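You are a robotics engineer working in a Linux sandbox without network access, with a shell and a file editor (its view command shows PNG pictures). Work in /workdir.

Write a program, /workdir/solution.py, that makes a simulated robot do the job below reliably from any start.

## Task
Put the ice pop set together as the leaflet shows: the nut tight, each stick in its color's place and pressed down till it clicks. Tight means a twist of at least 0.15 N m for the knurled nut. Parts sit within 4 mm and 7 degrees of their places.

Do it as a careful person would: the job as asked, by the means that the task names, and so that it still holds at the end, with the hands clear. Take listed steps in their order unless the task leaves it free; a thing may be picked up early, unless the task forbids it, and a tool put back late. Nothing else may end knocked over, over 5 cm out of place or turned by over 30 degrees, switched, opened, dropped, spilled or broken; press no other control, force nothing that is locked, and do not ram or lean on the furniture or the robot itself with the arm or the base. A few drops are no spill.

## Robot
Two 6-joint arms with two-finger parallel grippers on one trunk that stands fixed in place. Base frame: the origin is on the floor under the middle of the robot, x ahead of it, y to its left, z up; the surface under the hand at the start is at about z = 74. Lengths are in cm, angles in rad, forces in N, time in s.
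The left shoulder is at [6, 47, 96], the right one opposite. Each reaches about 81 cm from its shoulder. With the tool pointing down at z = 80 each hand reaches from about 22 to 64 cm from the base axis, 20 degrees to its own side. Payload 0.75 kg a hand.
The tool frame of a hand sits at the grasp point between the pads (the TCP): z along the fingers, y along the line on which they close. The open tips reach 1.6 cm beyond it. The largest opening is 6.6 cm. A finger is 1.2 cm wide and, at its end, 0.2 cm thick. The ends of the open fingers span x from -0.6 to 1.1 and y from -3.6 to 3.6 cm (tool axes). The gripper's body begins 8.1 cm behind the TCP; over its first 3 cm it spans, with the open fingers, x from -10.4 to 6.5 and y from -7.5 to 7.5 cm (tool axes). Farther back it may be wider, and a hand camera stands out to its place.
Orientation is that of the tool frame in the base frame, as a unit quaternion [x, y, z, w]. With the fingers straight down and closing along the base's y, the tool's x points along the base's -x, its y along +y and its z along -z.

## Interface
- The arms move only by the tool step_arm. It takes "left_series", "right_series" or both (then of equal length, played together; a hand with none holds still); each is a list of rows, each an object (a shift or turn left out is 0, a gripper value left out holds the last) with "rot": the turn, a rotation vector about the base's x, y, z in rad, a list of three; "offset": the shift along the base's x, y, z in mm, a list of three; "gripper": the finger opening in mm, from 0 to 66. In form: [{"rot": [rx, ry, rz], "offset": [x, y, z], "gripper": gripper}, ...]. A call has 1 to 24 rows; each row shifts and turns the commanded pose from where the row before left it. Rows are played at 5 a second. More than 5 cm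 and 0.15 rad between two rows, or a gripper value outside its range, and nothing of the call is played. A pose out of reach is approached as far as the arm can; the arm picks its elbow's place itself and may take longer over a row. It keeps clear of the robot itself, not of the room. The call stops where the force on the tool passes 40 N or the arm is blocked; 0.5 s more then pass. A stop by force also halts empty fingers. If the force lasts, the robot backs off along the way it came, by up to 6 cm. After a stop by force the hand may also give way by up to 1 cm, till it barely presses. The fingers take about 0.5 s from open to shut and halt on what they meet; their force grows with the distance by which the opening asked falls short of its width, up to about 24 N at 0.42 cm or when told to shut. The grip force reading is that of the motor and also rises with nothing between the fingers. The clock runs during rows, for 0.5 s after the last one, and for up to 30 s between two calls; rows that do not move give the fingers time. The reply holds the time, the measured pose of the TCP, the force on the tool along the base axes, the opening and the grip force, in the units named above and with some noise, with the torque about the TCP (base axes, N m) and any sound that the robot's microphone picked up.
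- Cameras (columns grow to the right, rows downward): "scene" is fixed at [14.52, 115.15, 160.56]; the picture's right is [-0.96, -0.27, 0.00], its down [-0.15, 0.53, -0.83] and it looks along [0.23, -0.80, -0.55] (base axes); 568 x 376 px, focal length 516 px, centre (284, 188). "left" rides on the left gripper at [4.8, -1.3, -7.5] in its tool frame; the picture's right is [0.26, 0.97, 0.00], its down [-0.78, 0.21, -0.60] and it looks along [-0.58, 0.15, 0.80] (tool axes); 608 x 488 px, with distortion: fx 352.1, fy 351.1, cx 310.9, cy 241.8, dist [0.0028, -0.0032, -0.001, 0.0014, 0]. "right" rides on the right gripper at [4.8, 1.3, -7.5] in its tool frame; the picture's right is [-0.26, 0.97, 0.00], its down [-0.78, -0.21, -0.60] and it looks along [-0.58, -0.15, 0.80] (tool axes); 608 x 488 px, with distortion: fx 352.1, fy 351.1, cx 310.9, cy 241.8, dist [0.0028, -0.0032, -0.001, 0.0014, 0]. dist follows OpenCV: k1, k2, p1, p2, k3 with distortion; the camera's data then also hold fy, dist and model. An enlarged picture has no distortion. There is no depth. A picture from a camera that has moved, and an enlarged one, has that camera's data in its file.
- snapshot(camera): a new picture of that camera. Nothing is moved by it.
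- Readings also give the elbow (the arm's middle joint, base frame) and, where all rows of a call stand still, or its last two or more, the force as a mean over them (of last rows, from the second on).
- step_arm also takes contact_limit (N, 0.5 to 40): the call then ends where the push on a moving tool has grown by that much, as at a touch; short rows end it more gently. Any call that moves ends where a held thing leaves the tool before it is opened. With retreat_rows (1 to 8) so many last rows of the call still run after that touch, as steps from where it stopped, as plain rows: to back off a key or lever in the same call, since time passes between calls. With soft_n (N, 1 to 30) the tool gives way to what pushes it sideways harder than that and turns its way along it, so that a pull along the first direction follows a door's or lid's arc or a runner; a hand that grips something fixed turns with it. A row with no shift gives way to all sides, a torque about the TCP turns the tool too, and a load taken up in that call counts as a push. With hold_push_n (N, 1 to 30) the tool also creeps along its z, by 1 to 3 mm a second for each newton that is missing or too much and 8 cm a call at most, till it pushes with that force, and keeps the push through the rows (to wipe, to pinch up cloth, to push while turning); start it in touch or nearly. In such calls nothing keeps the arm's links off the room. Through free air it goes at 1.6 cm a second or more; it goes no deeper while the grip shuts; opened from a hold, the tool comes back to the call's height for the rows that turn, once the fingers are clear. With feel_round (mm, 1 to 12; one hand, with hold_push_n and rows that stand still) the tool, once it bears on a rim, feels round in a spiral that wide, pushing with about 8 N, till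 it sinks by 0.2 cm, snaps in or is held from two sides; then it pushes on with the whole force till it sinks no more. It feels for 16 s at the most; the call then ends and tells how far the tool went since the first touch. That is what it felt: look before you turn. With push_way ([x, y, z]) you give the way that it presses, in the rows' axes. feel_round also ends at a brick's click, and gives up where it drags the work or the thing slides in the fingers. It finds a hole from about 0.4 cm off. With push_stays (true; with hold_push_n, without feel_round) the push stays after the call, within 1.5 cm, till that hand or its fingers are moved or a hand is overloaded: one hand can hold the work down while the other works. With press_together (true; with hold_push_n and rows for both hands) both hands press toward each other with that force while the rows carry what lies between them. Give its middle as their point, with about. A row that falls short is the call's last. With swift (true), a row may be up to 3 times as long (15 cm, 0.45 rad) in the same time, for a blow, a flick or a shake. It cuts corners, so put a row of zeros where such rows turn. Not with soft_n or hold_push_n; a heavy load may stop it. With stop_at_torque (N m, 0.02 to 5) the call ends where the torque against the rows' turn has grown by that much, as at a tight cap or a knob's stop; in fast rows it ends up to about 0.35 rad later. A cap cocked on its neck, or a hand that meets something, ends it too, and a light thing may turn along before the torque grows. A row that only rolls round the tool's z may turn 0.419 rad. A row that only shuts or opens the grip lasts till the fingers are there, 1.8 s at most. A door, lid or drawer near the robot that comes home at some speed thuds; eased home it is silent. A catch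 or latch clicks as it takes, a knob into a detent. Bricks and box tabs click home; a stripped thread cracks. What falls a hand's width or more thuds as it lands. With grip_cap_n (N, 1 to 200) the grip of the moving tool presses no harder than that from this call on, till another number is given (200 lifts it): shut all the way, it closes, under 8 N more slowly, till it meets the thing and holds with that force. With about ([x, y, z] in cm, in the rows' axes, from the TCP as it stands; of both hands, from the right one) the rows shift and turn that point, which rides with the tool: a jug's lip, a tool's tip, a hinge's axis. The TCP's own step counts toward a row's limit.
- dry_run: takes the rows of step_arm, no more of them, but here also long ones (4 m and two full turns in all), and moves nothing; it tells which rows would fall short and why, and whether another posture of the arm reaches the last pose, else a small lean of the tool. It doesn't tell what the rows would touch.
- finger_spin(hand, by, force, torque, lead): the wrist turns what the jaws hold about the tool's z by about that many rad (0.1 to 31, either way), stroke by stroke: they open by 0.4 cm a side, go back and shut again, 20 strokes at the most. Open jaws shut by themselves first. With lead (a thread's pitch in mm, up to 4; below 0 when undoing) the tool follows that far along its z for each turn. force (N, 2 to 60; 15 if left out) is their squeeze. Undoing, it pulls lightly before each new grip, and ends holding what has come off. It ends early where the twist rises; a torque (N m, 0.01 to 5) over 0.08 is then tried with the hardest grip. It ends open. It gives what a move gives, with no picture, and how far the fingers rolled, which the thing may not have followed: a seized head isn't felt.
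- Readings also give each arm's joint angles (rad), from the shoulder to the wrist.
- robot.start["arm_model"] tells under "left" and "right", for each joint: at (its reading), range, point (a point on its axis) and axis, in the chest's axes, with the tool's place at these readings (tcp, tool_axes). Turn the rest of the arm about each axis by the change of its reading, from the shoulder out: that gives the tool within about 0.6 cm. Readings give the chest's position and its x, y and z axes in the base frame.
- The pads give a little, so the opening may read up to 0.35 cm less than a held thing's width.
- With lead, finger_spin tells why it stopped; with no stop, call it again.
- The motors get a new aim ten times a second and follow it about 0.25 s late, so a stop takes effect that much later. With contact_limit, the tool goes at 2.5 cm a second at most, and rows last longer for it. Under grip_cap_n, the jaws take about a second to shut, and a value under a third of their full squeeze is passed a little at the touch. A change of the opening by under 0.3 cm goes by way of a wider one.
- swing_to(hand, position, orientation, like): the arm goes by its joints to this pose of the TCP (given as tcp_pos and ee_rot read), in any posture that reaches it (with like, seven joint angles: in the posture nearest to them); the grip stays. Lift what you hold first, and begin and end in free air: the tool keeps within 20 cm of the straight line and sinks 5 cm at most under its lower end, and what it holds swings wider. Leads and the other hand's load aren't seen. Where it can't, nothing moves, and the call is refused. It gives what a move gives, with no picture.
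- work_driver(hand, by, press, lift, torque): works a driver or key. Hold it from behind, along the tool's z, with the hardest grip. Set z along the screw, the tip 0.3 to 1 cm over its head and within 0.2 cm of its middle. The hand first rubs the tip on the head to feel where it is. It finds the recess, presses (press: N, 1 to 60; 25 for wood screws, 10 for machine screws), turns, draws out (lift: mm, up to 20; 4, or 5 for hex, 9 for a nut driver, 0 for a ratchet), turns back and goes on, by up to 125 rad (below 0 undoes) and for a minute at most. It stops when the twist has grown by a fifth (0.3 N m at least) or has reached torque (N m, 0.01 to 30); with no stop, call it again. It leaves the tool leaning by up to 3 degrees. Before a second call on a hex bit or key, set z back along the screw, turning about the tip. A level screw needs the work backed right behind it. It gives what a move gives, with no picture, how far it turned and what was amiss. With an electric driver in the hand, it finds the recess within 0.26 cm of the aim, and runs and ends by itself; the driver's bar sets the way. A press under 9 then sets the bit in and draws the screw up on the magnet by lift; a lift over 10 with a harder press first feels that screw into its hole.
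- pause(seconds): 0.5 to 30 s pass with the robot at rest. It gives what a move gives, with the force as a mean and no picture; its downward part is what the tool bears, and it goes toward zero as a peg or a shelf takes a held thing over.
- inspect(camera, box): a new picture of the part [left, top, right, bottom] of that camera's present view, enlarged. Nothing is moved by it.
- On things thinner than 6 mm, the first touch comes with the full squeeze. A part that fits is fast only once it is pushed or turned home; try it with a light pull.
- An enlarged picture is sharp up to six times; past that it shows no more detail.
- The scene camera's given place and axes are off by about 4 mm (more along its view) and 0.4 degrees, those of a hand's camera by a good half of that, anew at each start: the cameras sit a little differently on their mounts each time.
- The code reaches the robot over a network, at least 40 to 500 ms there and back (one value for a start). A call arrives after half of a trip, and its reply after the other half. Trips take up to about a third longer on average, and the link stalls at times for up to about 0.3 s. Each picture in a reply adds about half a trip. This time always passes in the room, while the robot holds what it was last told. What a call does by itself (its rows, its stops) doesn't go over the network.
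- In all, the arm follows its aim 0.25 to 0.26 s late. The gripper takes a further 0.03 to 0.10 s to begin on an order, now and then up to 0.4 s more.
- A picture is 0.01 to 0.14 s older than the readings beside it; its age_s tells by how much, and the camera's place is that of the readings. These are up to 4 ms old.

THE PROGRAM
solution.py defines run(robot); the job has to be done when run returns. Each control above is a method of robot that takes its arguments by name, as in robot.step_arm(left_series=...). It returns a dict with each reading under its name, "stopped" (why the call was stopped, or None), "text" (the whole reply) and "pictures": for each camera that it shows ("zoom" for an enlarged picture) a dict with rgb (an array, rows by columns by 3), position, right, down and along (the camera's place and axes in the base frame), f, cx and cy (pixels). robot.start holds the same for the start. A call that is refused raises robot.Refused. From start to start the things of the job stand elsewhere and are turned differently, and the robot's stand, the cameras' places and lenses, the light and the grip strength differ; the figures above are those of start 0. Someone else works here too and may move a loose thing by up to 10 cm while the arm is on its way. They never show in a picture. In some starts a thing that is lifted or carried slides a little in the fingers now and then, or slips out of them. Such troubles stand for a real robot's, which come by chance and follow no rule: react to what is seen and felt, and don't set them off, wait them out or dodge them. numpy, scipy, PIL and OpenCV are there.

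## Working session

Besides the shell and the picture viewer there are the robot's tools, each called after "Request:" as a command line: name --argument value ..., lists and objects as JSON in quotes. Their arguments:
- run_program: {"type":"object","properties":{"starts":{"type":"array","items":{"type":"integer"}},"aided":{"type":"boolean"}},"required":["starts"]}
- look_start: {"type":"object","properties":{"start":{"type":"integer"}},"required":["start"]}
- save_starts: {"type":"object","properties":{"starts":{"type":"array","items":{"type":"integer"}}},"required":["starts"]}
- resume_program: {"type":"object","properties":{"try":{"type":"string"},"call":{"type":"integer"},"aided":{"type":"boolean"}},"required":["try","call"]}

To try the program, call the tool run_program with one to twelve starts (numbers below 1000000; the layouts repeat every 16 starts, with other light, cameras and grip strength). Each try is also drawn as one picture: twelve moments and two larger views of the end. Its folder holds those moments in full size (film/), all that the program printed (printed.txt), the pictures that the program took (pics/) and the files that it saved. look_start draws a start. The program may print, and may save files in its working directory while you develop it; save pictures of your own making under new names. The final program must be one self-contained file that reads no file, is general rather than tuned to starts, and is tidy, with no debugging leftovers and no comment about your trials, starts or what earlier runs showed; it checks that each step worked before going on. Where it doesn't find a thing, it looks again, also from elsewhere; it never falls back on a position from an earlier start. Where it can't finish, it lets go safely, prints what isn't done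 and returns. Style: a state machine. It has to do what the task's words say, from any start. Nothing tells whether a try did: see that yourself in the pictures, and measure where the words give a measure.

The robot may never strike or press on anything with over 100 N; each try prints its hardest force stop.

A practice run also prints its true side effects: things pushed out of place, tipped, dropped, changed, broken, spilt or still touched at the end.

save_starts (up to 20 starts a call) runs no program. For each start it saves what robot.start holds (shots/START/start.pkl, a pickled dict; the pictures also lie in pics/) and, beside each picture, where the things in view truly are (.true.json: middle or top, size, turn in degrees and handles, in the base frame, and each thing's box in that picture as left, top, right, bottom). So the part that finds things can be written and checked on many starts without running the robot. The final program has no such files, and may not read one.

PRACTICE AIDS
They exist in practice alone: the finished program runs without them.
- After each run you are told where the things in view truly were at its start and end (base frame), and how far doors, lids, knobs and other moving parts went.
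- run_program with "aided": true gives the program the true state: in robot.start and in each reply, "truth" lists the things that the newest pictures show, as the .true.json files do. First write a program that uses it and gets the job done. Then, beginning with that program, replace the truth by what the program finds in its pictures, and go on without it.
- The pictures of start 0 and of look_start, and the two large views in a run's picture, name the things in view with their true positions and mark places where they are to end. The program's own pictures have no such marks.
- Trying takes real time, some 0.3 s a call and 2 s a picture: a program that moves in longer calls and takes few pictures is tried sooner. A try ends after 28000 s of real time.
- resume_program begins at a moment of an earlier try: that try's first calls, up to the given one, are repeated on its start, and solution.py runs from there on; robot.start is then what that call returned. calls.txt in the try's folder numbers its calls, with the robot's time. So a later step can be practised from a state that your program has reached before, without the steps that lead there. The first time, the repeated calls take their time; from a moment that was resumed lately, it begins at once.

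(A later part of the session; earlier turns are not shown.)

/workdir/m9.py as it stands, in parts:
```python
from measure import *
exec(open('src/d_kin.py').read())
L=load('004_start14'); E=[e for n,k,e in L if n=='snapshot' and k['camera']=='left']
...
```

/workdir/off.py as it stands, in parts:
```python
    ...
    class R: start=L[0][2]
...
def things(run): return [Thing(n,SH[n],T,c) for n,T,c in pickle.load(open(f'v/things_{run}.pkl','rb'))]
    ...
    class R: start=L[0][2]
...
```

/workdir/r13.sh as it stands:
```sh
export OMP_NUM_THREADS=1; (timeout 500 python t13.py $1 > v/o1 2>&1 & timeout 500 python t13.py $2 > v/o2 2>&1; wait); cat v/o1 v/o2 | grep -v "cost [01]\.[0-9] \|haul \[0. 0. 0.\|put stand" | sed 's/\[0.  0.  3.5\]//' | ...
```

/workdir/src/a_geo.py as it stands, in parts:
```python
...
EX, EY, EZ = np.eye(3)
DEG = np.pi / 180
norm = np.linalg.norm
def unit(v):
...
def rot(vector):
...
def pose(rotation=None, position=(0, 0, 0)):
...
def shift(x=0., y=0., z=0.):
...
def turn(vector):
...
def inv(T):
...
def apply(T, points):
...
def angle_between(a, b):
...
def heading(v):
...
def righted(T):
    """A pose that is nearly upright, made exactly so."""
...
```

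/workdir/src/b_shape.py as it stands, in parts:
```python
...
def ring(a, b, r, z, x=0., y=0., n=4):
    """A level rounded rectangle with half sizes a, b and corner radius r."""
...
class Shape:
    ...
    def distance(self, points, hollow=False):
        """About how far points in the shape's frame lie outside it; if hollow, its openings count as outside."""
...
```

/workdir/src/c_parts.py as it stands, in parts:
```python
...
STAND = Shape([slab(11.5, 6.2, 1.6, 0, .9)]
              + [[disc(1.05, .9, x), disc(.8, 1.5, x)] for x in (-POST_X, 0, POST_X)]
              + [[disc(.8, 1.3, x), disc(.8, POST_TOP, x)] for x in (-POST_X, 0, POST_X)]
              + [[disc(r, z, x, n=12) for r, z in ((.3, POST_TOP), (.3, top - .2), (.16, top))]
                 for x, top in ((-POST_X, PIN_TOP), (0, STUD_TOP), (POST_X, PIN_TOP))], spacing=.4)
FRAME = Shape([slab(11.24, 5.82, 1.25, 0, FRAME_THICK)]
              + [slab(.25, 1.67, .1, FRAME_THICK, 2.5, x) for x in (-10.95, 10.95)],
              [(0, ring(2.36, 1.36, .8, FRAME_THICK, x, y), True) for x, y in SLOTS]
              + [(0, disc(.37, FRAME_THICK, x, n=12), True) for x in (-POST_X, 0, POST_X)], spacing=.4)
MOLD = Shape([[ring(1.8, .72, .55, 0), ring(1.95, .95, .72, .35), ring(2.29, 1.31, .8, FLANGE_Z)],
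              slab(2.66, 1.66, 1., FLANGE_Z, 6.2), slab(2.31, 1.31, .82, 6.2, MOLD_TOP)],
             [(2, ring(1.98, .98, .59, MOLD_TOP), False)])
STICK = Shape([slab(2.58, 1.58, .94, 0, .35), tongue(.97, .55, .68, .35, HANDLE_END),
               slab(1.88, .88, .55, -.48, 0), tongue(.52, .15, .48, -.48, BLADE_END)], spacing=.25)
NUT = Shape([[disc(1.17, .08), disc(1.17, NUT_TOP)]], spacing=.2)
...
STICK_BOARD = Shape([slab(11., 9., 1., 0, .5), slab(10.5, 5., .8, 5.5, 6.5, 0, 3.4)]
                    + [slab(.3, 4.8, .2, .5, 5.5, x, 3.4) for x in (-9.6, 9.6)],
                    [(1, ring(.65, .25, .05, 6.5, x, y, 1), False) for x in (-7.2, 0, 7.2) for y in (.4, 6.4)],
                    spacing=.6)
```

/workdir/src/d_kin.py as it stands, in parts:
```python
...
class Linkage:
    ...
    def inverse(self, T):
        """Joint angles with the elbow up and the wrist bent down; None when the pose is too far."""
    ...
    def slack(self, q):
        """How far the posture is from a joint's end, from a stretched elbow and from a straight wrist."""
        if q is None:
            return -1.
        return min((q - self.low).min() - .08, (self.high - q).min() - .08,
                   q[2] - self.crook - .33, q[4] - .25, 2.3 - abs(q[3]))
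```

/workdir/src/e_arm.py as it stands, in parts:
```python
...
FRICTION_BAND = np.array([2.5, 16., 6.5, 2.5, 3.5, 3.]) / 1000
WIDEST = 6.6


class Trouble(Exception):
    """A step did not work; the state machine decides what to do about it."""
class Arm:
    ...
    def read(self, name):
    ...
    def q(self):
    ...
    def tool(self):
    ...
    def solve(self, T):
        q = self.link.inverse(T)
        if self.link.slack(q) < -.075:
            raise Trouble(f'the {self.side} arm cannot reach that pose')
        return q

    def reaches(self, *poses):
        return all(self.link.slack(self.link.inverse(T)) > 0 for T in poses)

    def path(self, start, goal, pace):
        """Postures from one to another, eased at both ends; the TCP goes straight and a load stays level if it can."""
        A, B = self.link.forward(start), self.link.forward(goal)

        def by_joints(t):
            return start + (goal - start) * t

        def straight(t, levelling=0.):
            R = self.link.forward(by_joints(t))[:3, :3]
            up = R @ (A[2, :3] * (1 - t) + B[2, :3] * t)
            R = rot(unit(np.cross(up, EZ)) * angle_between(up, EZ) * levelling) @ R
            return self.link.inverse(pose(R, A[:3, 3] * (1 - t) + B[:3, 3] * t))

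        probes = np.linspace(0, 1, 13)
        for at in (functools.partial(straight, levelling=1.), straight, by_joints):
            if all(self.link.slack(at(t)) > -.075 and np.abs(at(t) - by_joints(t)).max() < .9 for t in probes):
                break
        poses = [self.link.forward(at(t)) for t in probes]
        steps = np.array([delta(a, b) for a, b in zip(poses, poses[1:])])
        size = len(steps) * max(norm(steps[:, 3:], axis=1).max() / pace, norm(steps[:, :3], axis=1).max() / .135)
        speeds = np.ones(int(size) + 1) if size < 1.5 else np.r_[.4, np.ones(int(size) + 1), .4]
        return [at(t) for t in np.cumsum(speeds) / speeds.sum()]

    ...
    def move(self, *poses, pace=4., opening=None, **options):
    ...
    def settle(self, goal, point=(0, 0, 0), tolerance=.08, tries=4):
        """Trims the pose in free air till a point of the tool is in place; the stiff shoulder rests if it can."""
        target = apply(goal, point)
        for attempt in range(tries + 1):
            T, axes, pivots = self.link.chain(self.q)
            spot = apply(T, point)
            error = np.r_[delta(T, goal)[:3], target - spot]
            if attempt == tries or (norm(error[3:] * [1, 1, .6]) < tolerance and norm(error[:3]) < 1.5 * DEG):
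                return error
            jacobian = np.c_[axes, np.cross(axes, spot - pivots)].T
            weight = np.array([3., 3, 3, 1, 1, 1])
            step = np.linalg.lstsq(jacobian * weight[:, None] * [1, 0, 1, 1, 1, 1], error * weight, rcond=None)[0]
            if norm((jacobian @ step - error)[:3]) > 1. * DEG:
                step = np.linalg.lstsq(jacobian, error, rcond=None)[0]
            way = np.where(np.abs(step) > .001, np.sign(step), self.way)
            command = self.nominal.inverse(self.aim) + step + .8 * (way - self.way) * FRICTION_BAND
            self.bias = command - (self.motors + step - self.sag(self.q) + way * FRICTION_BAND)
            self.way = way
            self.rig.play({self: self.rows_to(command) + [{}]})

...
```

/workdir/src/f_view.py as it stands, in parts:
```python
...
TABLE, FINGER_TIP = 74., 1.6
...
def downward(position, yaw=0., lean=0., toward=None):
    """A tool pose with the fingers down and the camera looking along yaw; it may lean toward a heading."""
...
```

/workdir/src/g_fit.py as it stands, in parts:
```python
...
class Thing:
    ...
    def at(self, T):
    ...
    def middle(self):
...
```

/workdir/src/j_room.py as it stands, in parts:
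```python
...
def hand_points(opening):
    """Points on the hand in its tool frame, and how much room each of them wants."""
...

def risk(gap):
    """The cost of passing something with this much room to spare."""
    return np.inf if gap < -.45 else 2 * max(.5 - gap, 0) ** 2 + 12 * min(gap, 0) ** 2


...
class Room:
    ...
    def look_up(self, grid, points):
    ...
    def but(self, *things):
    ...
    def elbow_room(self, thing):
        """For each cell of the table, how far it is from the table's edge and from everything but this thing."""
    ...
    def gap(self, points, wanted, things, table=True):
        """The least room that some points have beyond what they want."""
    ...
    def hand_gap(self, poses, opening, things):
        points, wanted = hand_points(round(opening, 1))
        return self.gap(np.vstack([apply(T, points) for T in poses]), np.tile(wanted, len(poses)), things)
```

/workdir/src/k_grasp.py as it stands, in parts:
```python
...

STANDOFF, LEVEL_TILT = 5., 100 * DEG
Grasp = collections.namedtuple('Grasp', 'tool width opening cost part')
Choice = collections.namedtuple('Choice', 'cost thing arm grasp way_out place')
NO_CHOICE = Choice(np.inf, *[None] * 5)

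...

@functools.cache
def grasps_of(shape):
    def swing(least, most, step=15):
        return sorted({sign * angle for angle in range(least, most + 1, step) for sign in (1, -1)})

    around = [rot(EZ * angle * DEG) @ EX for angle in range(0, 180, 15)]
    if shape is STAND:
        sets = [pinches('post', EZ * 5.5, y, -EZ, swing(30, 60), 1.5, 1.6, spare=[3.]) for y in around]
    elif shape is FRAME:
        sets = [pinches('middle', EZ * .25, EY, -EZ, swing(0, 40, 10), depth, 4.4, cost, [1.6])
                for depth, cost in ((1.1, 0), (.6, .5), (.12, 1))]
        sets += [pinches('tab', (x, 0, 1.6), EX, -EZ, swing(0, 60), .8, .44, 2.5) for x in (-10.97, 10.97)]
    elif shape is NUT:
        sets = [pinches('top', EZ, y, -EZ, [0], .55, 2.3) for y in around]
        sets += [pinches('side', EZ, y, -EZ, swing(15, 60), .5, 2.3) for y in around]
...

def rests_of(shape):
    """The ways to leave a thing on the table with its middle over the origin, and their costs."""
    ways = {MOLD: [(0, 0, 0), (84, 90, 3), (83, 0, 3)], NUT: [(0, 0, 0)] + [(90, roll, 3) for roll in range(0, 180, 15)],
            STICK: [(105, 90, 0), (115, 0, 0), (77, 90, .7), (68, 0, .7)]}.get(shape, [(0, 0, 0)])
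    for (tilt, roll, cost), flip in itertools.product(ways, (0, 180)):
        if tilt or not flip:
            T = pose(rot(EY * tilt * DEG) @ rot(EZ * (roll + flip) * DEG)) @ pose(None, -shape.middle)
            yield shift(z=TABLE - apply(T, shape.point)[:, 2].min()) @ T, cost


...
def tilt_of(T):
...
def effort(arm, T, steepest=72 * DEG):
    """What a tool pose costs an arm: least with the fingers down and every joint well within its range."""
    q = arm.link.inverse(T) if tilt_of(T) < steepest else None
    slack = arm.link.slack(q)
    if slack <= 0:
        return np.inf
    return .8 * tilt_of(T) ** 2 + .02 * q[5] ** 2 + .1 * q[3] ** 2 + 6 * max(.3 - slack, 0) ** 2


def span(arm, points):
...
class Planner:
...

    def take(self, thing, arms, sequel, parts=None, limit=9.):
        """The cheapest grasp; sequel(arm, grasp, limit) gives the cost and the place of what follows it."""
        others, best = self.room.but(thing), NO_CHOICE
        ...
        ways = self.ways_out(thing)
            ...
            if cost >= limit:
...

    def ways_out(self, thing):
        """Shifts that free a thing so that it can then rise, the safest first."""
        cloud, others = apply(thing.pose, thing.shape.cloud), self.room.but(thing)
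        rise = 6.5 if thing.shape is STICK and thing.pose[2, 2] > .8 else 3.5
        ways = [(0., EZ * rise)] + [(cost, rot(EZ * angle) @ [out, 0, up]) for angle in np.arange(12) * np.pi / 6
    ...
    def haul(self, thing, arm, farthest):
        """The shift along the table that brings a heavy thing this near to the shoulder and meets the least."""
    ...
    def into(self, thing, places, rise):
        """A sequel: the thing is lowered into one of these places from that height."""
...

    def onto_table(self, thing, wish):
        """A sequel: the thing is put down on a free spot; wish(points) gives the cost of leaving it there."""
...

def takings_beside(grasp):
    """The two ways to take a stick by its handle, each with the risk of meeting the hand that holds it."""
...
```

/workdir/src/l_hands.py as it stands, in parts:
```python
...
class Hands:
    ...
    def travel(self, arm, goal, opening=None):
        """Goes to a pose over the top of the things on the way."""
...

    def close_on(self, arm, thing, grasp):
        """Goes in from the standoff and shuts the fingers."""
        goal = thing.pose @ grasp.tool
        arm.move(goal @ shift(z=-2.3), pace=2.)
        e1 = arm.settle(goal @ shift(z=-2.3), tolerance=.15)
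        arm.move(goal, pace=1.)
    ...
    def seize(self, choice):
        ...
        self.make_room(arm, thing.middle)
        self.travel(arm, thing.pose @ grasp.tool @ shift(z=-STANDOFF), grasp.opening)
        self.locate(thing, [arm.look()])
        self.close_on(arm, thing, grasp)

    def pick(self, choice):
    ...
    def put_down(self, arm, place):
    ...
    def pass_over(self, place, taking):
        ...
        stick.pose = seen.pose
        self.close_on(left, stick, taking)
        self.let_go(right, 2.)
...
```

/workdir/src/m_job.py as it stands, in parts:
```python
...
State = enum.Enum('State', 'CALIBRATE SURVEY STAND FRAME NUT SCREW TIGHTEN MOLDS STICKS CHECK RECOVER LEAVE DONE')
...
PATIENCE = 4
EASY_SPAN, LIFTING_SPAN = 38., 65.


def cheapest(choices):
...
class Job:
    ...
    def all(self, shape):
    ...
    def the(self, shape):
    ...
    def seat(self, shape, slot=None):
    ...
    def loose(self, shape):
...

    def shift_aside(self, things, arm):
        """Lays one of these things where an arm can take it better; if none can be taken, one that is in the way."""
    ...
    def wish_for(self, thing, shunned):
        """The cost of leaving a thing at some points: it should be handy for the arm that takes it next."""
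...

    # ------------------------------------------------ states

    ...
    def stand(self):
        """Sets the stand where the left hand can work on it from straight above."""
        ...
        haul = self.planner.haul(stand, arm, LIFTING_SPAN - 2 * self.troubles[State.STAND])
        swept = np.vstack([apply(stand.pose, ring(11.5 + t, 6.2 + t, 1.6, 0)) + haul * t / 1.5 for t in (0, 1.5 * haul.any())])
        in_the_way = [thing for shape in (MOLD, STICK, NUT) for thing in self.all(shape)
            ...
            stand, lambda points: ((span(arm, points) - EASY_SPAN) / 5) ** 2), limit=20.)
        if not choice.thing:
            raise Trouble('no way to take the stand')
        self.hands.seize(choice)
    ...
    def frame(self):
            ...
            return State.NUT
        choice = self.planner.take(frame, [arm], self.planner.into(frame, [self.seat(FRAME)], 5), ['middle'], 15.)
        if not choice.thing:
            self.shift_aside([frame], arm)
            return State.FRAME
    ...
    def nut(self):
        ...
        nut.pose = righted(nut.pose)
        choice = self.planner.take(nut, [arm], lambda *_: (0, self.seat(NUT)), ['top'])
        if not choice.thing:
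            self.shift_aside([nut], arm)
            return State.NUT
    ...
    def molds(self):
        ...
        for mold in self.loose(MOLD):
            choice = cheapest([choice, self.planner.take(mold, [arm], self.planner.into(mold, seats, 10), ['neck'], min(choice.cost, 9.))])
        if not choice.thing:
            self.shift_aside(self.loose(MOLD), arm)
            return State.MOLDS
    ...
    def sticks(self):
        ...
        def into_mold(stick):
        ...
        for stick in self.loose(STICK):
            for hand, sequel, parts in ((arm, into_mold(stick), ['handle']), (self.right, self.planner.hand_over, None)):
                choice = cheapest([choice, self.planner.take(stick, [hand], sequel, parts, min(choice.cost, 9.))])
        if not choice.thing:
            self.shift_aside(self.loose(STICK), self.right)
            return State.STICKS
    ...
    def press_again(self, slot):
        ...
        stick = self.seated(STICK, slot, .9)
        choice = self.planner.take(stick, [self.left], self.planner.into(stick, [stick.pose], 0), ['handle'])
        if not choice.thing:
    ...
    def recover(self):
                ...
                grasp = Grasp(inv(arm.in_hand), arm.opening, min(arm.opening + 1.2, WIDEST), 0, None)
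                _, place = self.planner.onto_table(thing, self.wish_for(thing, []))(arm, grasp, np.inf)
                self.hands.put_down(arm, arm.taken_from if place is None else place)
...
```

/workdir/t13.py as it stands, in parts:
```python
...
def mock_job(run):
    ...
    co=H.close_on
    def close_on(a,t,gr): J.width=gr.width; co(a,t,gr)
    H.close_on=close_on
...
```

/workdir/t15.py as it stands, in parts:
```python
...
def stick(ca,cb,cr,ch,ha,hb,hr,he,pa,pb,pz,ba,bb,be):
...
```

```bash
cd /workdir; cat > /tmp/a.py <<'E'
import sys; sys.path.insert(0,'/workdir')
from t13 import *
print(collections.Counter((g.part,g.width,round(angle_between(g.tool[:3,2],-EZ)/DEG)) for g in grasps_of(MOLD)))
print(collections.Counter((g.part,g.width) for g in grasps_of(STICK)))
J=mock_job('010_start7'); a=J.left; R=J.room
m=[t for t in R.things if t.name=='mold' and t.pose[2,2]<.5][0]; print(m.pose)
seq=J.planner.onto_table(m,J.wish_for(m,[]))
for g in grasps_of(MOLD):
    T=m.pose@g.tool; e=effort(a,T)
    if np.isfinite(e) and g.cost in(0,.4,1.): print(g.part,g.width,round(angle_between(g.tool[:3,2],-EZ)/DEG),'%.0f %.2f %.2f'%(tilt_of(T)/DEG,e,R.hand_gap([T],g.opening,R.but(m))),seq(a,g,30)[0])
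E
python /tmp/a.py
```

```text
Counter({('neck', 2.5, 60): 8, ('neck', 2.5, 50): 8, ('neck', 2.5, 40): 8, ('neck', 2.5, 30): 8, ('neck', 2.5, 20): 8, ('neck', 2.5, 10): 8, ('neck', 4.5, 60): 8, ('neck', 4.5, 50): 8, ('neck', 4.5, 40): 8, ('neck', 4.5, 30): 8, ('neck', 4.5, 20): 8, ('neck', 4.5, 10): 8, ('body', 2.3, 135): 8, ('body', 2.3, 120): 8, ('body', 2.3, 105): 8, ('body', 2.3, 90): 8, ('body', 4.3, 135): 8, ('body', 4.3, 120): 8, ('body', 4.3, 105): 8, ('body', 4.3, 90): 8, ('body', 4.3, 75): 8, ('neck', 2.5, 0): 4, ('neck', 4.5, 0): 4, ('body', 2.3, 75): 4})
Counter({('blade', 1.06): 280, ('blade', 0.3): 264, ('handle', 1.94): 188, ('handle', 1.16): 176, ('cap', 3.2): 56, ('rim', 0.35): 40})
[[-0.83  0.08 -0.55 29.31]
 [-0.56 -0.18  0.81 24.1 ]
 [-0.03  0.98  0.19 74.41]
 [ 0.    0.    0.    1.  ]]
body 4.3 135 56 0.78 -4.09 inf
body 4.3 120 41 0.41 -1.00 3.654977104988066
body 4.3 105 26 0.17 -0.63 3.446334171117492
body 4.3 90 11 0.03 -0.48 3.3476030611413603
body 4.3 75 5 0.63 -0.12 3.3589104969687718
body 4.3 75 5 0.22 -0.27 3.380918892773311
```

```bash
cd /workdir; cat > /tmp/ed.py <<'E'
import sys
def sub(f,a,b,n=1):
    s=open(f).read()
    assert s.count(a)>=1,(f,a)
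    assert n==0 or s.count(a)==n,(f,a,s.count(a))
    open(f,'w').write(s.replace(a,b))
def between(f,a,b,new):
    s=open(f).read(); i=s.index(a); j=s.index(b,i+1) if b else len(s)
    open(f,'w').write(s[:i]+new+s[j:])
E
cp /tmp/ed.py ed.py
cat > /tmp/e1.py <<'E'
from ed import *
sub('src/d_kin.py',"""        return min((q - self.low).min() - .08, (self.high - q).min() - .08,
                   q[2] - self.crook - .33, q[4] - .25, 2.3 - abs(q[3]))""",
"""        return min((q - self.low).min(), (self.high - q).min(),
                   (q[2] - self.crook - .2) * .6, (q[4] - .08) / 2, 2.4 - abs(q[3]))""")
f='src/e_arm.py'
sub(f,"WIDEST = 6.6\n","WIDEST, LEAST_SLACK = 6.6, .015\n")
sub(f,"self.link.slack(q) < -.075","self.link.slack(q) < 0")
sub(f,"self.link.slack(at(t)) > -.075","self.link.slack(at(t)) > -.02")
sub(f,"""    def reaches(self, *poses):
        return all(self.link.slack(self.link.inverse(T)) > 0 for T in poses)""",
"""    def reaches(self, *poses, slack=.08):
        return all(self.link.slack(self.link.inverse(T)) > slack for T in poses)""")
sub(f,"""            weight = np.array([3., 3, 3, 1, 1, 1])
            step = np.linalg.lstsq(jacobian * weight[:, None] * [1, 0, 1, 1, 1, 1], error * weight, rcond=None)[0]
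            if norm((jacobian @ step - error)[:3]) > 1. * DEG:
                step = np.linalg.lstsq(jacobian, error, rcond=None)[0]
""","""            for lever, shoulder in ((3., 0.), (10., 1.)):
                weight = np.repeat([lever, 1.], 3)
                weighted = jacobian * weight[:, None] * [1, shoulder, 1, 1, 1, 1]
                step = np.linalg.solve(weighted.T @ weighted + np.eye(6) * (.08 * lever) ** 2, weighted.T @ (error * weight))
                if norm((jacobian @ step - error)[:3]) < 1. * DEG:
                    break
""")
f='src/k_grasp.py'
sub(f,"""Choice = collections.namedtuple('Choice', 'cost thing arm grasp way_out place')
NO_CHOICE = Choice(np.inf, *[None] * 5)""","""Choice = collections.namedtuple('Choice', 'cost thing arm grasp way_in way_out place')
NO_CHOICE = Choice(np.inf, *[None] * 6)""")
sub(f,"""def rests_of(shape):""","""@functools.cache
def skew_grasps_of(shape):
    \"\"\"Grasps that meet a thing a little askew, for where it cannot be taken squarely.\"\"\"
    skews = np.array(list(itertools.product((-20, -10, 0, 10, 20), (-5, 0, 5), (-15, 0, 15)))) * DEG
    turns = [(shift(z=1) @ turn(skew) @ shift(z=-1), 6 * norm(skew[::2])) for skew in skews]
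    return [grasp._replace(tool=grasp.tool @ T, cost=grasp.cost + cost)
            for grasp in grasps_of(shape) if grasp.opening > grasp.width + 1.5 for T, cost in turns]


def grasps_by(shape, part):
    return [grasp for grasp in grasps_of(shape) if grasp.part == part]


def rests_of(shape):""")
sub(f,"""    if slack <= 0:
        return np.inf
    return .8 * tilt_of(T) ** 2 + .02 * q[5] ** 2 + .1 * q[3] ** 2 + 6 * max(.3 - slack, 0) ** 2
""","""    if slack <= LEAST_SLACK:
        return np.inf
    return (.8 * tilt_of(T) ** 2 + .02 * q[5] ** 2 + .1 * q[3] ** 2
            + 10 * max(.3 - slack, 0) ** 2 + 600 * max(.08 - slack, 0) ** 2)


def approach(T, way):
    \"\"\"Poses along the way in to a grasp, from the last to the first.\"\"\"
    return [pose(None, step) @ T for step in (way * 0, way * .2, way * .5, way, way + EZ * 4)]
""")
between(f,"    def take(self","    def ways_out",'''    def take(self, thing, arms, grasps, sequel, limit=9., ignored=()):
        """The cheapest of these grasps; sequel(arm, grasp, limit) gives the cost and the place of what follows it."""
        others, best = self.room.but(thing, *ignored), NO_CHOICE
        ranked = [(grasp.cost + effort(arm, thing.pose @ grasp.tool), arm, grasp) for arm in arms for grasp in grasps
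                  if thing.pose[2, :3] @ grasp.tool[:3, 2] < 0 and span(arm, thing.pose[:3, 3]) < 85]
        ways = self.ways_out(thing, others)
        for cost, arm, grasp in sorted(ranked, key=lambda entry: entry[0]):
            if cost >= limit:
                break
            T = thing.pose @ grasp.tool
            extra, way_in = self.way_in(thing, arm, grasp, others)
            cost += extra
            for way_cost, way_out in ways:
                if cost + way_cost < limit and arm.reaches(pose(None, way_out) @ T, slack=LEAST_SLACK) and self.room.hand_gap(
                        [pose(None, way_out * t) @ T for t in (.3, .6, 1)], grasp.width, others) > -.2:
                    extra, place = sequel(arm, grasp, limit - cost - way_cost)
                    if cost + way_cost + extra < limit:
                        limit = cost + way_cost + extra
                        best = Choice(limit, thing, arm, grasp, way_in, way_out, place)
                    break
        return best

    def way_in(self, thing, arm, grasp, others):
        """The risk of a grasp and where the hand comes from: along its fingers, or more from above."""
        T, best = thing.pose @ grasp.tool, (np.inf, None)
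        least = risk(self.room.hand_gap([T], grasp.opening, others))
        for steep in (0., .5, 1.):
            way = unit(EZ * steep - T[:3, 2] * (1 - steep)) * STANDOFF
            if least + steep / 2 < best[0] and arm.reaches(pose(None, way) @ T, slack=LEAST_SLACK):
                points, wanted = swept(approach(T, way), grasp.opening)
                if (thing.shape.distance(apply(inv(thing.pose), points), thing.shape is FRAME) - wanted / 2).min() > 0:
                    cost = steep / 2 + risk(self.room.gap(points, wanted, others))
                    best = min(best, (cost, way), key=lambda entry: entry[0])
        return best

''')
sub(f,'''    def ways_out(self, thing):
        """Shifts that free a thing so that it can then rise, the safest first."""
        cloud, others = apply(thing.pose, thing.shape.cloud), self.room.but(thing)
''','''    def ways_out(self, thing, others):
        """Shifts that free a thing so that it can then rise, the safest first."""
        cloud = apply(thing.pose, thing.shape.cloud)
''')
between(f,"    def onto_table(self","def takings_beside",'''    def next_effort(self, shape, place):
        """What it will cost to take a thing from this place in the way that its step needs."""
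        arm = self.rig.right if shape is STICK else self.rig.left
        part = {MOLD: 'neck', NUT: 'top', STICK: 'blade', FRAME: 'middle', STAND: 'post'}[shape]
        grasps = [grasp for grasp in grasps_by(shape, part) if grasp.cost in (0, .4) and grasp.tool[2, 2] < (-.6 if shape is MOLD else 1)]
        grasps = sorted(grasps, key=lambda grasp: place[2, :3] @ grasp.tool[:3, 2])[:4]
        return min(effort(arm, place @ grasp.tool) for grasp in grasps)

    def onto_table(self, thing, shunned=None):
        """A sequel: the thing is put down on a free spot that is handy for its next step and away from some points."""
        shape, room = thing.shape, self.room.elbow_room(thing)
        spots = self.room.cells[::3, ::3][room[::3, ::3] > shape.half[:2].min() + .5]
        spots = np.c_[spots, np.zeros(len(spots))]
        reach = span(self.rig.right if shape is STICK else self.rig.left, spots)
        if shape is STAND:
            wishes = ((reach - EASY_SPAN) / 5) ** 2
        else:
            wishes = ((np.maximum(np.abs(reach - 43) - 9, 0) / 3) ** 2 + .01 * norm((spots - thing.middle)[:, :2], axis=1)
                      + .02 * np.maximum(self.room.front + 14 - spots[:, 0], 0) ** 2)
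        if shunned is not None:
            wishes[spatial.cKDTree(shunned[:, :2]).query(spots[:, :2])[0] < shape.radius + 3] = np.inf
        options = []
        for (rest, cost), yaw in itertools.product(rests_of(shape), np.arange(24) * np.pi / 12):
            T = turn(EZ * yaw) @ rest
            outline = apply(T, np.vstack([np.vstack(shape.corners)[::3], shape.cloud[::2]]))
            spare = self.room.look_up(room, spots[:, None] + outline).min(1)
            options.append((T, np.where(spare > 1, cost + wishes + .12 * np.maximum(5 - spare, 0) ** 2, np.inf)))

        def sequel(arm, grasp, limit):
            ranked, best = [], (np.inf, None)
            for T, costs in options:
                tool = T @ grasp.tool
                if tilt_of(tool) < 72 * DEG:
                    stretch = norm(spots + apply(tool, -EZ * arm.link.hand) - arm.link.shoulder, axis=1)
                    costs = np.where(stretch < arm.link.upper + arm.link.fore - 2.5, costs, np.inf)
                    ranked += [(costs[k], pose(None, spots[k]) @ T) for k in np.argsort(costs)[:30:6] if costs[k] < limit]
            for cost, place in sorted(ranked, key=lambda entry: entry[0]):
                T = place @ grasp.tool
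                if cost >= limit:
                    break
                cost += effort(arm, T)
                if cost < limit and arm.reaches(shift(z=3) @ T, T @ shift(z=-STANDOFF)):
                    poses = [T, shift(z=3) @ T, shift(z=7) @ T, T @ shift(z=-STANDOFF)]
                    cost += risk(self.room.hand_gap(poses, grasp.opening, self.room.but(thing)))
                    cost += self.next_effort(shape, place) if cost < limit and shape is not STAND else 0
                    if cost < limit:
                        limit, best = cost, (cost, place)
            return best
        return sequel

    def hand_over(self, arm, grasp, limit):
        """A sequel: where in the air the right hand holds a stick for the left to take it by the handle."""
        best, left = (np.inf, None), self.rig.left
        takings = [(cost, taking) for cost, taking in takings_beside(grasp) if cost < limit]
        for (near, taking), bearing, slope, roll in itertools.product(
                takings, (70, 100, 130, 160), (25, 50, 75, 100), range(0, 360, 30)):
            for height in (15, 21):
                place = pose(rot(EZ * bearing * DEG) @ rot(EY * slope * DEG) @ rot(EZ * roll * DEG),
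                             (self.room.front + 14, -2, TABLE + height))
                given, taken = place @ grasp.tool, place @ taking.tool
                if given[1, 2] < -.1 or taken[1, 2] > .1:
                    break
                cost = near + (effort(arm, given, LEVEL_TILT) + effort(left, taken, LEVEL_TILT)) / 3 + (height - 15) / 30
                if cost < limit and arm.reaches(given @ shift(z=-STANDOFF)) and left.reaches(taken @ shift(z=-7)):
                    poses = [T @ shift(z=-back) for T in (given, taken) for back in (0, 6)]
                    if self.room.hand_gap(poses, taking.opening, self.room.but(arm.held)) > 1:
                        limit, best = cost, (cost, (place, taking))
        return best


''')
sub(f,"STANDOFF, LEVEL_TILT = 5., 100 * DEG","STANDOFF, LEVEL_TILT = 5., 100 * DEG\nEASY_SPAN, LIFTING_SPAN = 38., 65.")
f='src/j_room.py'
sub(f,"def risk(gap):",'''def swept(poses, opening):
    """Points on the hand at all these poses, and how much room each of them wants."""
    points, wanted = hand_points(round(opening, 1))
    return np.vstack([apply(T, points) for T in poses]), np.tile(wanted, len(poses))


def risk(gap):''')
sub(f,"""        points, wanted = hand_points(round(opening, 1))
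        return self.gap(np.vstack([apply(T, points) for T in poses]), np.tile(wanted, len(poses)), things)""",
"""        return self.gap(*swept(poses, opening), things)""")
f='src/l_hands.py'
sub(f,"def close_on(self, arm, thing, grasp):","def close_on(self, arm, thing, grasp, way):")
sub(f,"""        arm.move(goal @ shift(z=-2.3), pace=2.)
        e1 = arm.settle(goal @ shift(z=-2.3), tolerance=.15)""","""        arm.move(pose(None, way * .46) @ goal, pace=2.)
        e1 = arm.settle(pose(None, way * .46) @ goal, tolerance=.15)""")
sub(f,"self.travel(arm, thing.pose @ grasp.tool @ shift(z=-STANDOFF), grasp.opening)","self.travel(arm, pose(None, choice.way_in) @ thing.pose @ grasp.tool, grasp.opening)")
sub(f,"self.close_on(arm, thing, grasp)","self.close_on(arm, thing, grasp, choice.way_in)")
sub(f,"self.close_on(left, stick, taking)","self.close_on(left, stick, taking, stick.pose[:3, 2] * STANDOFF)")
f='src/m_job.py'
sub(f,"EASY_SPAN, LIFTING_SPAN = 38., 65.\n","")
between(f,"    def shift_aside(self","    # ------------------------------------------------ states",'''    def shift_aside(self, things, shunned=None, depth=2):
        """Lays one of these things where it is handier, or else one that is in its way; tells whether it did."""
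        small = [thing for shape in (MOLD, STICK, NUT) for thing in self.loose(shape)]
        for grasps, ignored in itertools.product((grasps_of, skew_grasps_of), ([], small)[:depth]):
            choice = cheapest(self.planner.take(thing, self.rig.arms, grasps(thing.shape),
                                                self.planner.onto_table(thing, shunned), 25., ignored) for thing in things)
            if choice.thing and not ignored:
                self.hands.pick(choice)
                self.hands.put_down(choice.arm, choice.place)
                return True
            if choice.thing:
                points, wanted = swept(approach(choice.thing.pose @ choice.grasp.tool, choice.way_in), choice.grasp.opening)
                in_the_way = [thing for thing in small if thing is not choice.thing
                              and (thing.shape.distance(apply(inv(thing.pose), points)) < wanted).any()]
                if self.shift_aside(in_the_way, points, depth - 1):
                    return True
        return False

    def make_handy(self, things):
        if not self.shift_aside(things):
            raise Trouble(f'no way to take the {things[0].name}' if things else 'a part has not been found')

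''')
between(f,"        swept = np.vstack","        if not choice.thing:\n            raise Trouble('no way to take the stand')",'''        track = np.vstack([apply(stand.pose, ring(11.5 + t, 6.2 + t, 1.6, 0)) + haul * t / 1.5 for t in (0, 1.5 * haul.any())])
        track = spatial.Delaunay(track[:, :2])
        in_the_way = [thing for shape in (MOLD, STICK, NUT) for thing in self.all(shape)
                      if track.find_simplex(apply(thing.pose, shape.cloud)[:, :2]).max() >= 0]
        if self.shift_aside(in_the_way, self.room.cells[track.find_simplex(self.room.cells) >= 0]):
            return State.STAND
        choice = self.planner.take(stand, [arm], grasps_of(STAND), self.planner.onto_table(stand), 20.)
''')
sub(f,"self.planner.take(frame, [arm], self.planner.into(frame, [self.seat(FRAME)], 5), ['middle'], 15.)","self.planner.take(frame, [arm], grasps_by(FRAME, 'middle'), self.planner.into(frame, [self.seat(FRAME)], 5), 15.)")
sub(f,"self.shift_aside([frame], arm)","self.make_handy([frame])")
sub(f,"self.planner.take(nut, [arm], lambda *_: (0, self.seat(NUT)), ['top'])","self.planner.take(nut, [arm], grasps_by(NUT, 'top'), lambda *_: (0, self.seat(NUT)))")
sub(f,"self.shift_aside([nut], arm)","self.make_handy([nut])")
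sub(f,"self.planner.take(mold, [arm], self.planner.into(mold, seats, 10), ['neck'], min(choice.cost, 9.))","self.planner.take(mold, [arm], grasps_by(MOLD, 'neck'), self.planner.into(mold, seats, 10), min(choice.cost, 9.))")
sub(f,"self.shift_aside(self.loose(MOLD), arm)","self.make_handy(self.loose(MOLD))")
sub(f,"""            for hand, sequel, parts in ((arm, into_mold(stick), ['handle']), (self.right, self.planner.hand_over, None)):
                choice = cheapest([choice, self.planner.take(stick, [hand], sequel, parts, min(choice.cost, 9.))])""",
"""            for hand, grasps, sequel in ((arm, grasps_by(STICK, 'handle'), into_mold(stick)),
                                         (self.right, grasps_of(STICK), self.planner.hand_over)):
                choice = cheapest([choice, self.planner.take(stick, [hand], grasps, sequel, min(choice.cost, 9.))])""")
sub(f,"self.shift_aside(self.loose(STICK), self.right)","self.make_handy(self.loose(STICK))")
sub(f,"self.planner.take(stick, [self.left], self.planner.into(stick, [stick.pose], 0), ['handle'])","self.planner.take(stick, [self.left], grasps_by(STICK, 'handle'), self.planner.into(stick, [stick.pose], 0))")
sub(f,"self.planner.onto_table(thing, self.wish_for(thing, []))","self.planner.onto_table(thing)")
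sub('t13.py',"def close_on(a,t,gr): J.width=gr.width; co(a,t,gr)","def close_on(a,t,gr,w): J.width=gr.width; co(a,t,gr,w)")
E
python /tmp/e1.py && bash r13.sh "0 2 4 5 7 1 3 6" "8 12 13 14 15 9 10 11"
```

```text
start 0
  4s seize nut [ 38.6 -17.8  74.8] right side 2.3 tilt 15.0 then 15.0 cost 5.0 
  4s put nut [38.   3.5 73.9] -0.2
  27s seize stick blue [ 70.9 -29.1  76.7] right blade 0.3 tilt 21.3 then 20.6 cost 3.5 
  27s put stick [ 46.  -11.4  76.5] -0.1
STICKS: no way to take the stick
  34s TROUBLE no way to take the stick
start 2
NUT: no way to take the nut
  6s TROUBLE no way to take the nut
start 4
  0s haul [-1.5  2.6  0. ] 67.1
  4s put stick [42.9 -8.1 75.6] -0.2
  5s seize nut [ 76.3 -30.4  74.7] right side 2.3 tilt 45.0 then 45.0 cost 5.5 
  5s put nut [35.   6.5 73.9] -0.2
  7s put nut [54.5 48.5 73.9] -0.2
  21s seize stick blue [ 43.7 -28.2  76.2] right rim 0.3 tilt 15.7 then 15.0 cost 2.0 
  21s put stick [40.4 -8.7 75.6] -0.1
   ok
start 5
  3s put mold [41. 47. 74.] -0.2
  5s put stick [ 58.7 -45.   75.6] -0.2
  6s haul [-5.2  3.   0. ] 69.6
  9s put nut [35.   2.  73.9] -0.1
   ok
start 7
  4s put nut [38.   6.5 73.9] -0.2
  8s seize mold [26.9 27.6 75.2] left body 4.3 tilt 4.5 then 9.0 cost 5.3 
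  8s put mold [41.1 15.6 75. ] -0.2
  8s seize mold [38.  12.5 75.5] left neck 4.5 tilt 44.0 then 40.0 cost 2.3 
   ok
start 1
  3s put mold [53.  33.5 74. ] -0.2
  4s put mold [44.  39.5 74. ] -0.2
  5s seize stick blue [ 59.6 -10.3  76.7] right rim 0.3 tilt 30.4 then 28.9 cost 3.7 
  5s put stick [ 55.5 -26.2  76.5] -0.1
  6s haul [0. 4. 0.] 68.3
  11s seize nut [ 38.9 -34.4  74.7] right top 2.3 tilt 0.0 then 0.0 cost 4.1 
  11s put nut [33.5  3.5 73.9] -0.1
   ok
start 3
  3s put stick [ 35.5 -11.2  76.5] -0.1
  5s seize mold [44.4 10.6 75.6] left body 4.3 tilt 5.5 then 9.0 cost 4.8 
  5s put mold [36.4 58.9 75. ] -0.1
  6s seize stand [50.4  1.6 78.4] left post 1.6 tilt 30.0 then 30.0 cost 2.5 
  12s put nut [38.   6.5 73.9] -0.2
  16s seize mold [39.5 62.  75.5] left body 4.3 tilt 6.0 then 6.0 cost 4.5 
  17s put mold [38.1 60.5 75. ] -0.2
  18s put mold [41. 59. 74.] -0.2
   ok
start 6
  0s haul [-0.5  0.9  0. ] 66.0
  6s seize nut [ 29.6 -31.2  74.8] right top 2.3 tilt 0.0 then 0.0 cost 2.7 
  6s put nut [30.5 -1.  73.9] -0.2
  25s seize stick blue [ 44.8 -45.4  76.7] right rim 0.3 tilt 25.2 then 40.0 cost 2.2 
  27s seize stick purple [ 58.5 -24.3  75.8] right blade 1.1 tilt 17.4 then 40.0 cost 4.1 [-1.3 -0.7  3.5]
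  32s put stick [ 45.1 -12.6  76.4] -0.2
   ok
start 8
  4s seize stick pink [61.  -1.6 76.7] right cap 3.2 tilt 35.5 then 10.4 cost 5.5 
  5s put stick [37.4 -6.9 76.4] -0.2
  10s put nut [36.5  5.  73.9] -0.1
  14s seize mold [41.  50.5 75.3] left body 4.3 tilt 7.8 then 6.0 cost 4.6 
  14s put mold [53.  51.6 75. ] -0.2
  16s seize mold [53.  56.  75.5] left body 4.3 tilt 6.0 then 6.0 cost 4.4 
  16s put mold [53.  51.6 75. ] -0.2
  17s seize mold [53.  56.  75.5] left body 4.3 tilt 6.0 then 6.0 cost 4.4 
  17s put mold [53.  51.6 75. ] -0.2
  19s seize mold [53.  56.  75.5] left body 4.3 tilt 6.0 then 6.0 cost 4.4 
  19s put mold [53.  51.6 75. ] -0.2
   LOOP
start 12
  0s seize stand [55.7 14.4 78.5] left post 1.6 tilt 29.8 then 30.0 cost 4.0 
  4s put nut [42.5  9.5 73.9] -0.1
  8s seize mold [44.5 61.1 75.5] left body 4.3 tilt 6.0 then 6.0 cost 4.8 
  8s put mold [40.2 20.8 75. ] -0.2
  9s seize mold [44.  23.  75.5] left neck 4.5 tilt 44.0 then 40.0 cost 2.6 
      near miss -2.4 left None [45.78  4.26 94.59]
  25s seize stick blue [ 67.5 -10.8  76.6] right blade 0.3 tilt 34.8 then 78.8 cost 6.1 
  29s seize stick purple [ 51.  -23.1  80.3] right handle 1.2 tilt 34.3 then 38.0 cost 3.1 [-1.3 -0.7  6.5]
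  29s put stick [ 40.4 -28.   76.4] -0.2
   ok
start 13
  2s put stick [ 44.5 -37.1  76.5] -0.2
  6s put nut [38.   6.5 73.9] -0.1
  29s seize stick blue [58.5 -7.4 76.7] right blade 0.3 tilt 34.6 then 78.8 cost 2.0 
  31s put stick [37.1 -4.  76.5] -0.2
   ok
start 14
  1s put stick [ 55.1 -42.8  75.6] -0.2
  2s seize stand [57.8  0.4 78.5] left post 1.6 tilt 44.9 then 45.0 cost 2.3 
  2s haul [-3.5  3.5  0. ] 69.8
  3s seize nut [ 74.5 -26.8  74.7] right side 2.3 tilt 45.0 then 45.0 cost 8.5 [1.5 0.  3.5]
  3s put nut [39.5  3.5 73.9] -0.1
  6s seize mold [73.8 26.9 78.3] left neck 4.5 tilt 39.8 then 40.0 cost 3.3 
  19s seize stick purple [ 66.5 -13.5  76.6] right rim 0.3 tilt 30.3 then 65.9 cost 2.7 
  21s seize stick pink [ 50.  -31.4  76.3] right rim 0.3 tilt 16.4 then 15.0 cost 3.0 [-0.7  1.3  3.5]
  21s put stick [ 55.1 -43.   75.6] -0.2
   ok
start 15
  2s put stick [ 48.8 -15.5  76.5] -0.2
  2s haul [-5.8  1.6  0. ] 69.7
  4s seize nut [ 40.8 -16.   74.8] right side 2.3 tilt 15.0 then 15.0 cost 3.0 
  5s put nut [36.5  2.  73.9] -0.2
  7s seize mold [ 34.7 -14.2  78.3] left neck 4.5 tilt 29.9 then 30.0 cost 2.0 
  9s seize mold [ 57.5 -19.7  78.3] right neck 2.5 tilt 10.3 then 10.0 cost 2.2 
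  9s put mold [36.5  2.  74. ] -0.2
  36s seize stick blue [ 70.4 -38.3  75.8] right rim 0.3 tilt 25.9 then 33.2 cost 2.5 
  36s put stick [ 47.3 -15.5  75.6] -0.1
   ok
start 9
  1s put stick [ 49.1 -47.5  75.6] -0.2
  4s put mold [50. 44. 74.] -0.2
  4s haul [-3.5  3.5  0. ] 70.0
  6s seize nut [ 61.9 -18.8  74.8] right side 2.3 tilt 15.0 then 15.0 cost 5.2 
  7s put nut [33.5  0.5 73.9] -0.2
  10s seize mold [61.8  8.4 78.2] left neck 2.5 tilt 39.8 then 40.0 cost 2.1 
  12s seize mold [39.2 42.4 75.5] left body 4.3 tilt 6.5 then 6.0 cost 4.7 
  12s put mold [56.7 41.7 75. ] -0.2
  14s seize mold [54.5 45.5 75.5] left body 4.3 tilt 6.0 then 6.0 cost 4.5 
  14s put mold [56.7 41.7 75. ] -0.2
  16s seize mold [54.5 45.5 75.5] left body 4.3 tilt 6.0 then 6.0 cost 4.5 
   LOOP
start 10
  3s seize nut [ 40.8 -42.5  74.7] right top 2.3 tilt 0.0 then 0.0 cost 4.7 [3.5 0.  2.5]
  3s put nut [29.  -1.  73.9] -0.1
  6s seize mold [60.2  1.  78.3] left neck 4.5 tilt 50.1 then 50.0 cost 4.5 
  32s put stick [39.  -8.2 75.6] -0.1
   ok
start 11
  4s put nut [39.5  5.  73.9] -0.2
  19s seize stick pink [28.3 10.8 76.7] right rim 0.3 tilt 29.3 then 42.3 cost 2.2 
  20s seize stick purple [ 61.5 -12.3  76.7] right rim 0.3 tilt 29.3 then 42.3 cost 2.4 
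  21s seize stick blue [40.6 -8.9 75.7] right handle 1.9 tilt 3.0 then 55.0 cost 4.8 
      HANDS NEAR 2.3
   ok
```

```bash
cd /workdir; cat > t16.py <<'E'
from t13 import *
def why(s,name,near):
    J=mock_job(f'01{int(s>7)}_start{s}'); R=J.room
    t=min([t for t in R.things if t.name==name],key=lambda t:norm(t.middle[:2]-near)); 
    R.things=[o for o in R.things if o is t or 'board' in o.name]
    if name=='nut': t.pose=righted(t.pose)
    print('start',s,name,t.middle)
    rows=[]
    for a in J.rig.arms:
        for g in skew_grasps_of(t.shape):
            T=t.pose@g.tool; e=effort(a,T)
            if np.isfinite(e):
                p,w=swept([T],g.opening)
                rows.append((R.hand_gap([T],g.opening,R.but(t)),R.hand_gap([T],g.opening,[]),(t.shape.distance(apply(inv(t.pose),p))-w/2).min(),J.planner.way_in(t,a,g,R.but(t))[0],a.side,g.part,g.width,g.opening,tilt_of(T)/DEG,e,g.cost,a.reaches(shift(z=3.5)@T,slack=.015),T[2,0],T[2,1]))
    for r in sorted(rows,reverse=True)[:8]: print('   ',*['%.2f'%x if isinstance(x,float) else x for x in r])
    print(len(rows))
if __name__=='__main__':
    why(2,'nut',(0,0)); why(0,'stick',(69,-7))
E
python t16.py
```

```text
start 2 nut [ 62.81 -10.61  74.75]
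    -1.03 0.11 1.03 inf right side 2.30 4.50 30.00 0.77 0.00 True -0.50 0.00
    -1.05 0.05 1.01 inf right side 2.30 4.50 25.33 0.77 1.89 True -0.43 -0.03
    -1.06 -0.59 0.70 inf right side 2.30 4.50 31.43 3.50 2.09 True -0.42 0.30
    -1.08 -0.61 0.69 inf right side 2.30 4.50 28.12 1.84 2.09 True -0.34 0.33
    -1.08 0.07 1.01 inf right side 2.30 4.50 30.20 1.52 1.89 True -0.50 0.02
    -1.09 -0.20 0.94 inf right side 2.30 4.50 30.00 0.77 1.57 True -0.48 0.13
    -1.11 0.07 1.02 inf right side 2.30 4.50 30.20 0.65 1.89 True -0.50 -0.02
    -1.11 0.09 1.04 inf right side 2.30 4.50 40.00 0.72 0.00 True -0.64 0.00
1375
start 0 stick [69.14 -7.47 76.07]
    -0.39 -0.28 0.20 inf right rim 0.35 1.95 61.93 3.76 3.07 True -0.66 -0.59
    -0.48 0.66 0.04 inf right rim 0.35 1.95 54.29 1.77 3.59 True -0.78 -0.22
    -0.55 0.54 0.19 inf right rim 0.35 1.95 56.72 1.99 4.12 True -0.84 -0.00
    -0.60 0.07 0.19 inf right rim 0.35 1.95 57.51 3.98 2.55 True -0.78 -0.31
    -0.75 1.15 -0.08 inf right rim 0.35 1.95 52.11 1.59 4.12 True -0.67 -0.41
    -0.85 0.05 0.19 inf right rim 0.35 1.95 58.58 3.28 3.39 True -0.85 -0.09
    -1.15 -0.75 0.19 inf right rim 0.35 1.95 62.15 2.37 2.55 True -0.83 -0.32
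    -1.21 -1.21 0.02 inf right rim 0.35 1.95 64.88 2.14 3.39 True -0.87 -0.24
44
```

```bash
cd /workdir; cat > /tmp/a.py <<'E'
import sys; sys.path.insert(0,'/workdir')
from t13 import *
J=mock_job('010_start2'); a=J.right; L=a.link; R=J.room
nut=J.the(NUT); nut.pose=righted(nut.pose); B=J.the(STICK_BOARD)
print(apply(B.pose,B.shape.corners[1]).min(0),apply(B.pose,B.shape.corners[1]).max(0))
b=heading(nut.middle-L.shoulder); rows=[]
P,W=hand_points(3.3)
for tilt in range(20,66,3):
  for h in range(-60,61,10):
    for roll in range(-180,180,10):
        T=downward(nut.middle+EZ*.3,b+(h+roll)*DEG,tilt*DEG,b+h*DEG)@shift(z=-1.1); s=L.slack(L.inverse(T))
        if s>.015:
            p=apply(T,P); d=B.shape.distance(apply(inv(B.pose),p)); d=np.minimum(d,np.where(P[:,2]<0,p[:,2]-TABLE,9)); k=(d-W).argmin()
            rows.append((round((d-W)[k],2),round(d[k],2),tilt,h,roll,round(s,3),round(T[2,1],2),P[k].round(1).tolist()))
for r in sorted(rows,reverse=True)[:8]: print(r)
print()
for r in sorted([r for r in rows if abs(r[6])<.2],reverse=True)[:6]: print(r)
E
python /tmp/a.py | sed 's/np.float64//g'
```

```text
[ 46.87 -32.29  79.39] [ 56.91 -11.27  80.48]
((-0.58), (0.5), 35, 40, 100, (0.019), (-0.56), [-11.8, 2.4, -9.2])
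((-0.75), (0.1), 23, 10, 130, (0.015), (-0.3), [-3.3, 5.7, -6.7])
((-0.76), (0.29), 44, 40, -90, (0.067), (0.69), [6.4, -2.3, -9.0])
((-0.79), (0.06), 38, 40, -80, (0.041), (0.61), [5.0, -2.3, -6.8])
((-0.81), (0.28), 50, 40, -120, (0.073), (0.66), [1.7, -5.0, -9.4])
((-0.86), (-0.01), 38, 40, -100, (0.041), (0.61), [5.0, -2.3, -6.8])
((-0.88), (-0.03), 29, 30, 10, (0.035), (-0.08), [2.1, 5.7, -6.7])
((-0.89), (-0.04), 29, 20, 10, (0.088), (-0.08), [2.1, 5.7, -6.7])

((-0.88), (-0.03), 29, 30, 10, (0.035), (-0.08), [2.1, 5.7, -6.7])
((-0.89), (-0.04), 29, 20, 10, (0.088), (-0.08), [2.1, 5.7, -6.7])
((-0.97), (-0.11), 26, 20, 20, (0.043), (-0.15), [1.7, 7.5, -6.8])
((-1.0), (-0.14), 29, 20, 0, (0.088), (-0.0), [5.0, 2.3, -6.8])
((-1.01), (-0.15), 29, 10, 0, (0.117), (-0.0), [3.5, 2.3, -6.8])
((-1.01), (-0.16), 29, 0, 0, (0.126), (0.0), [3.5, 2.3, -6.8])
```

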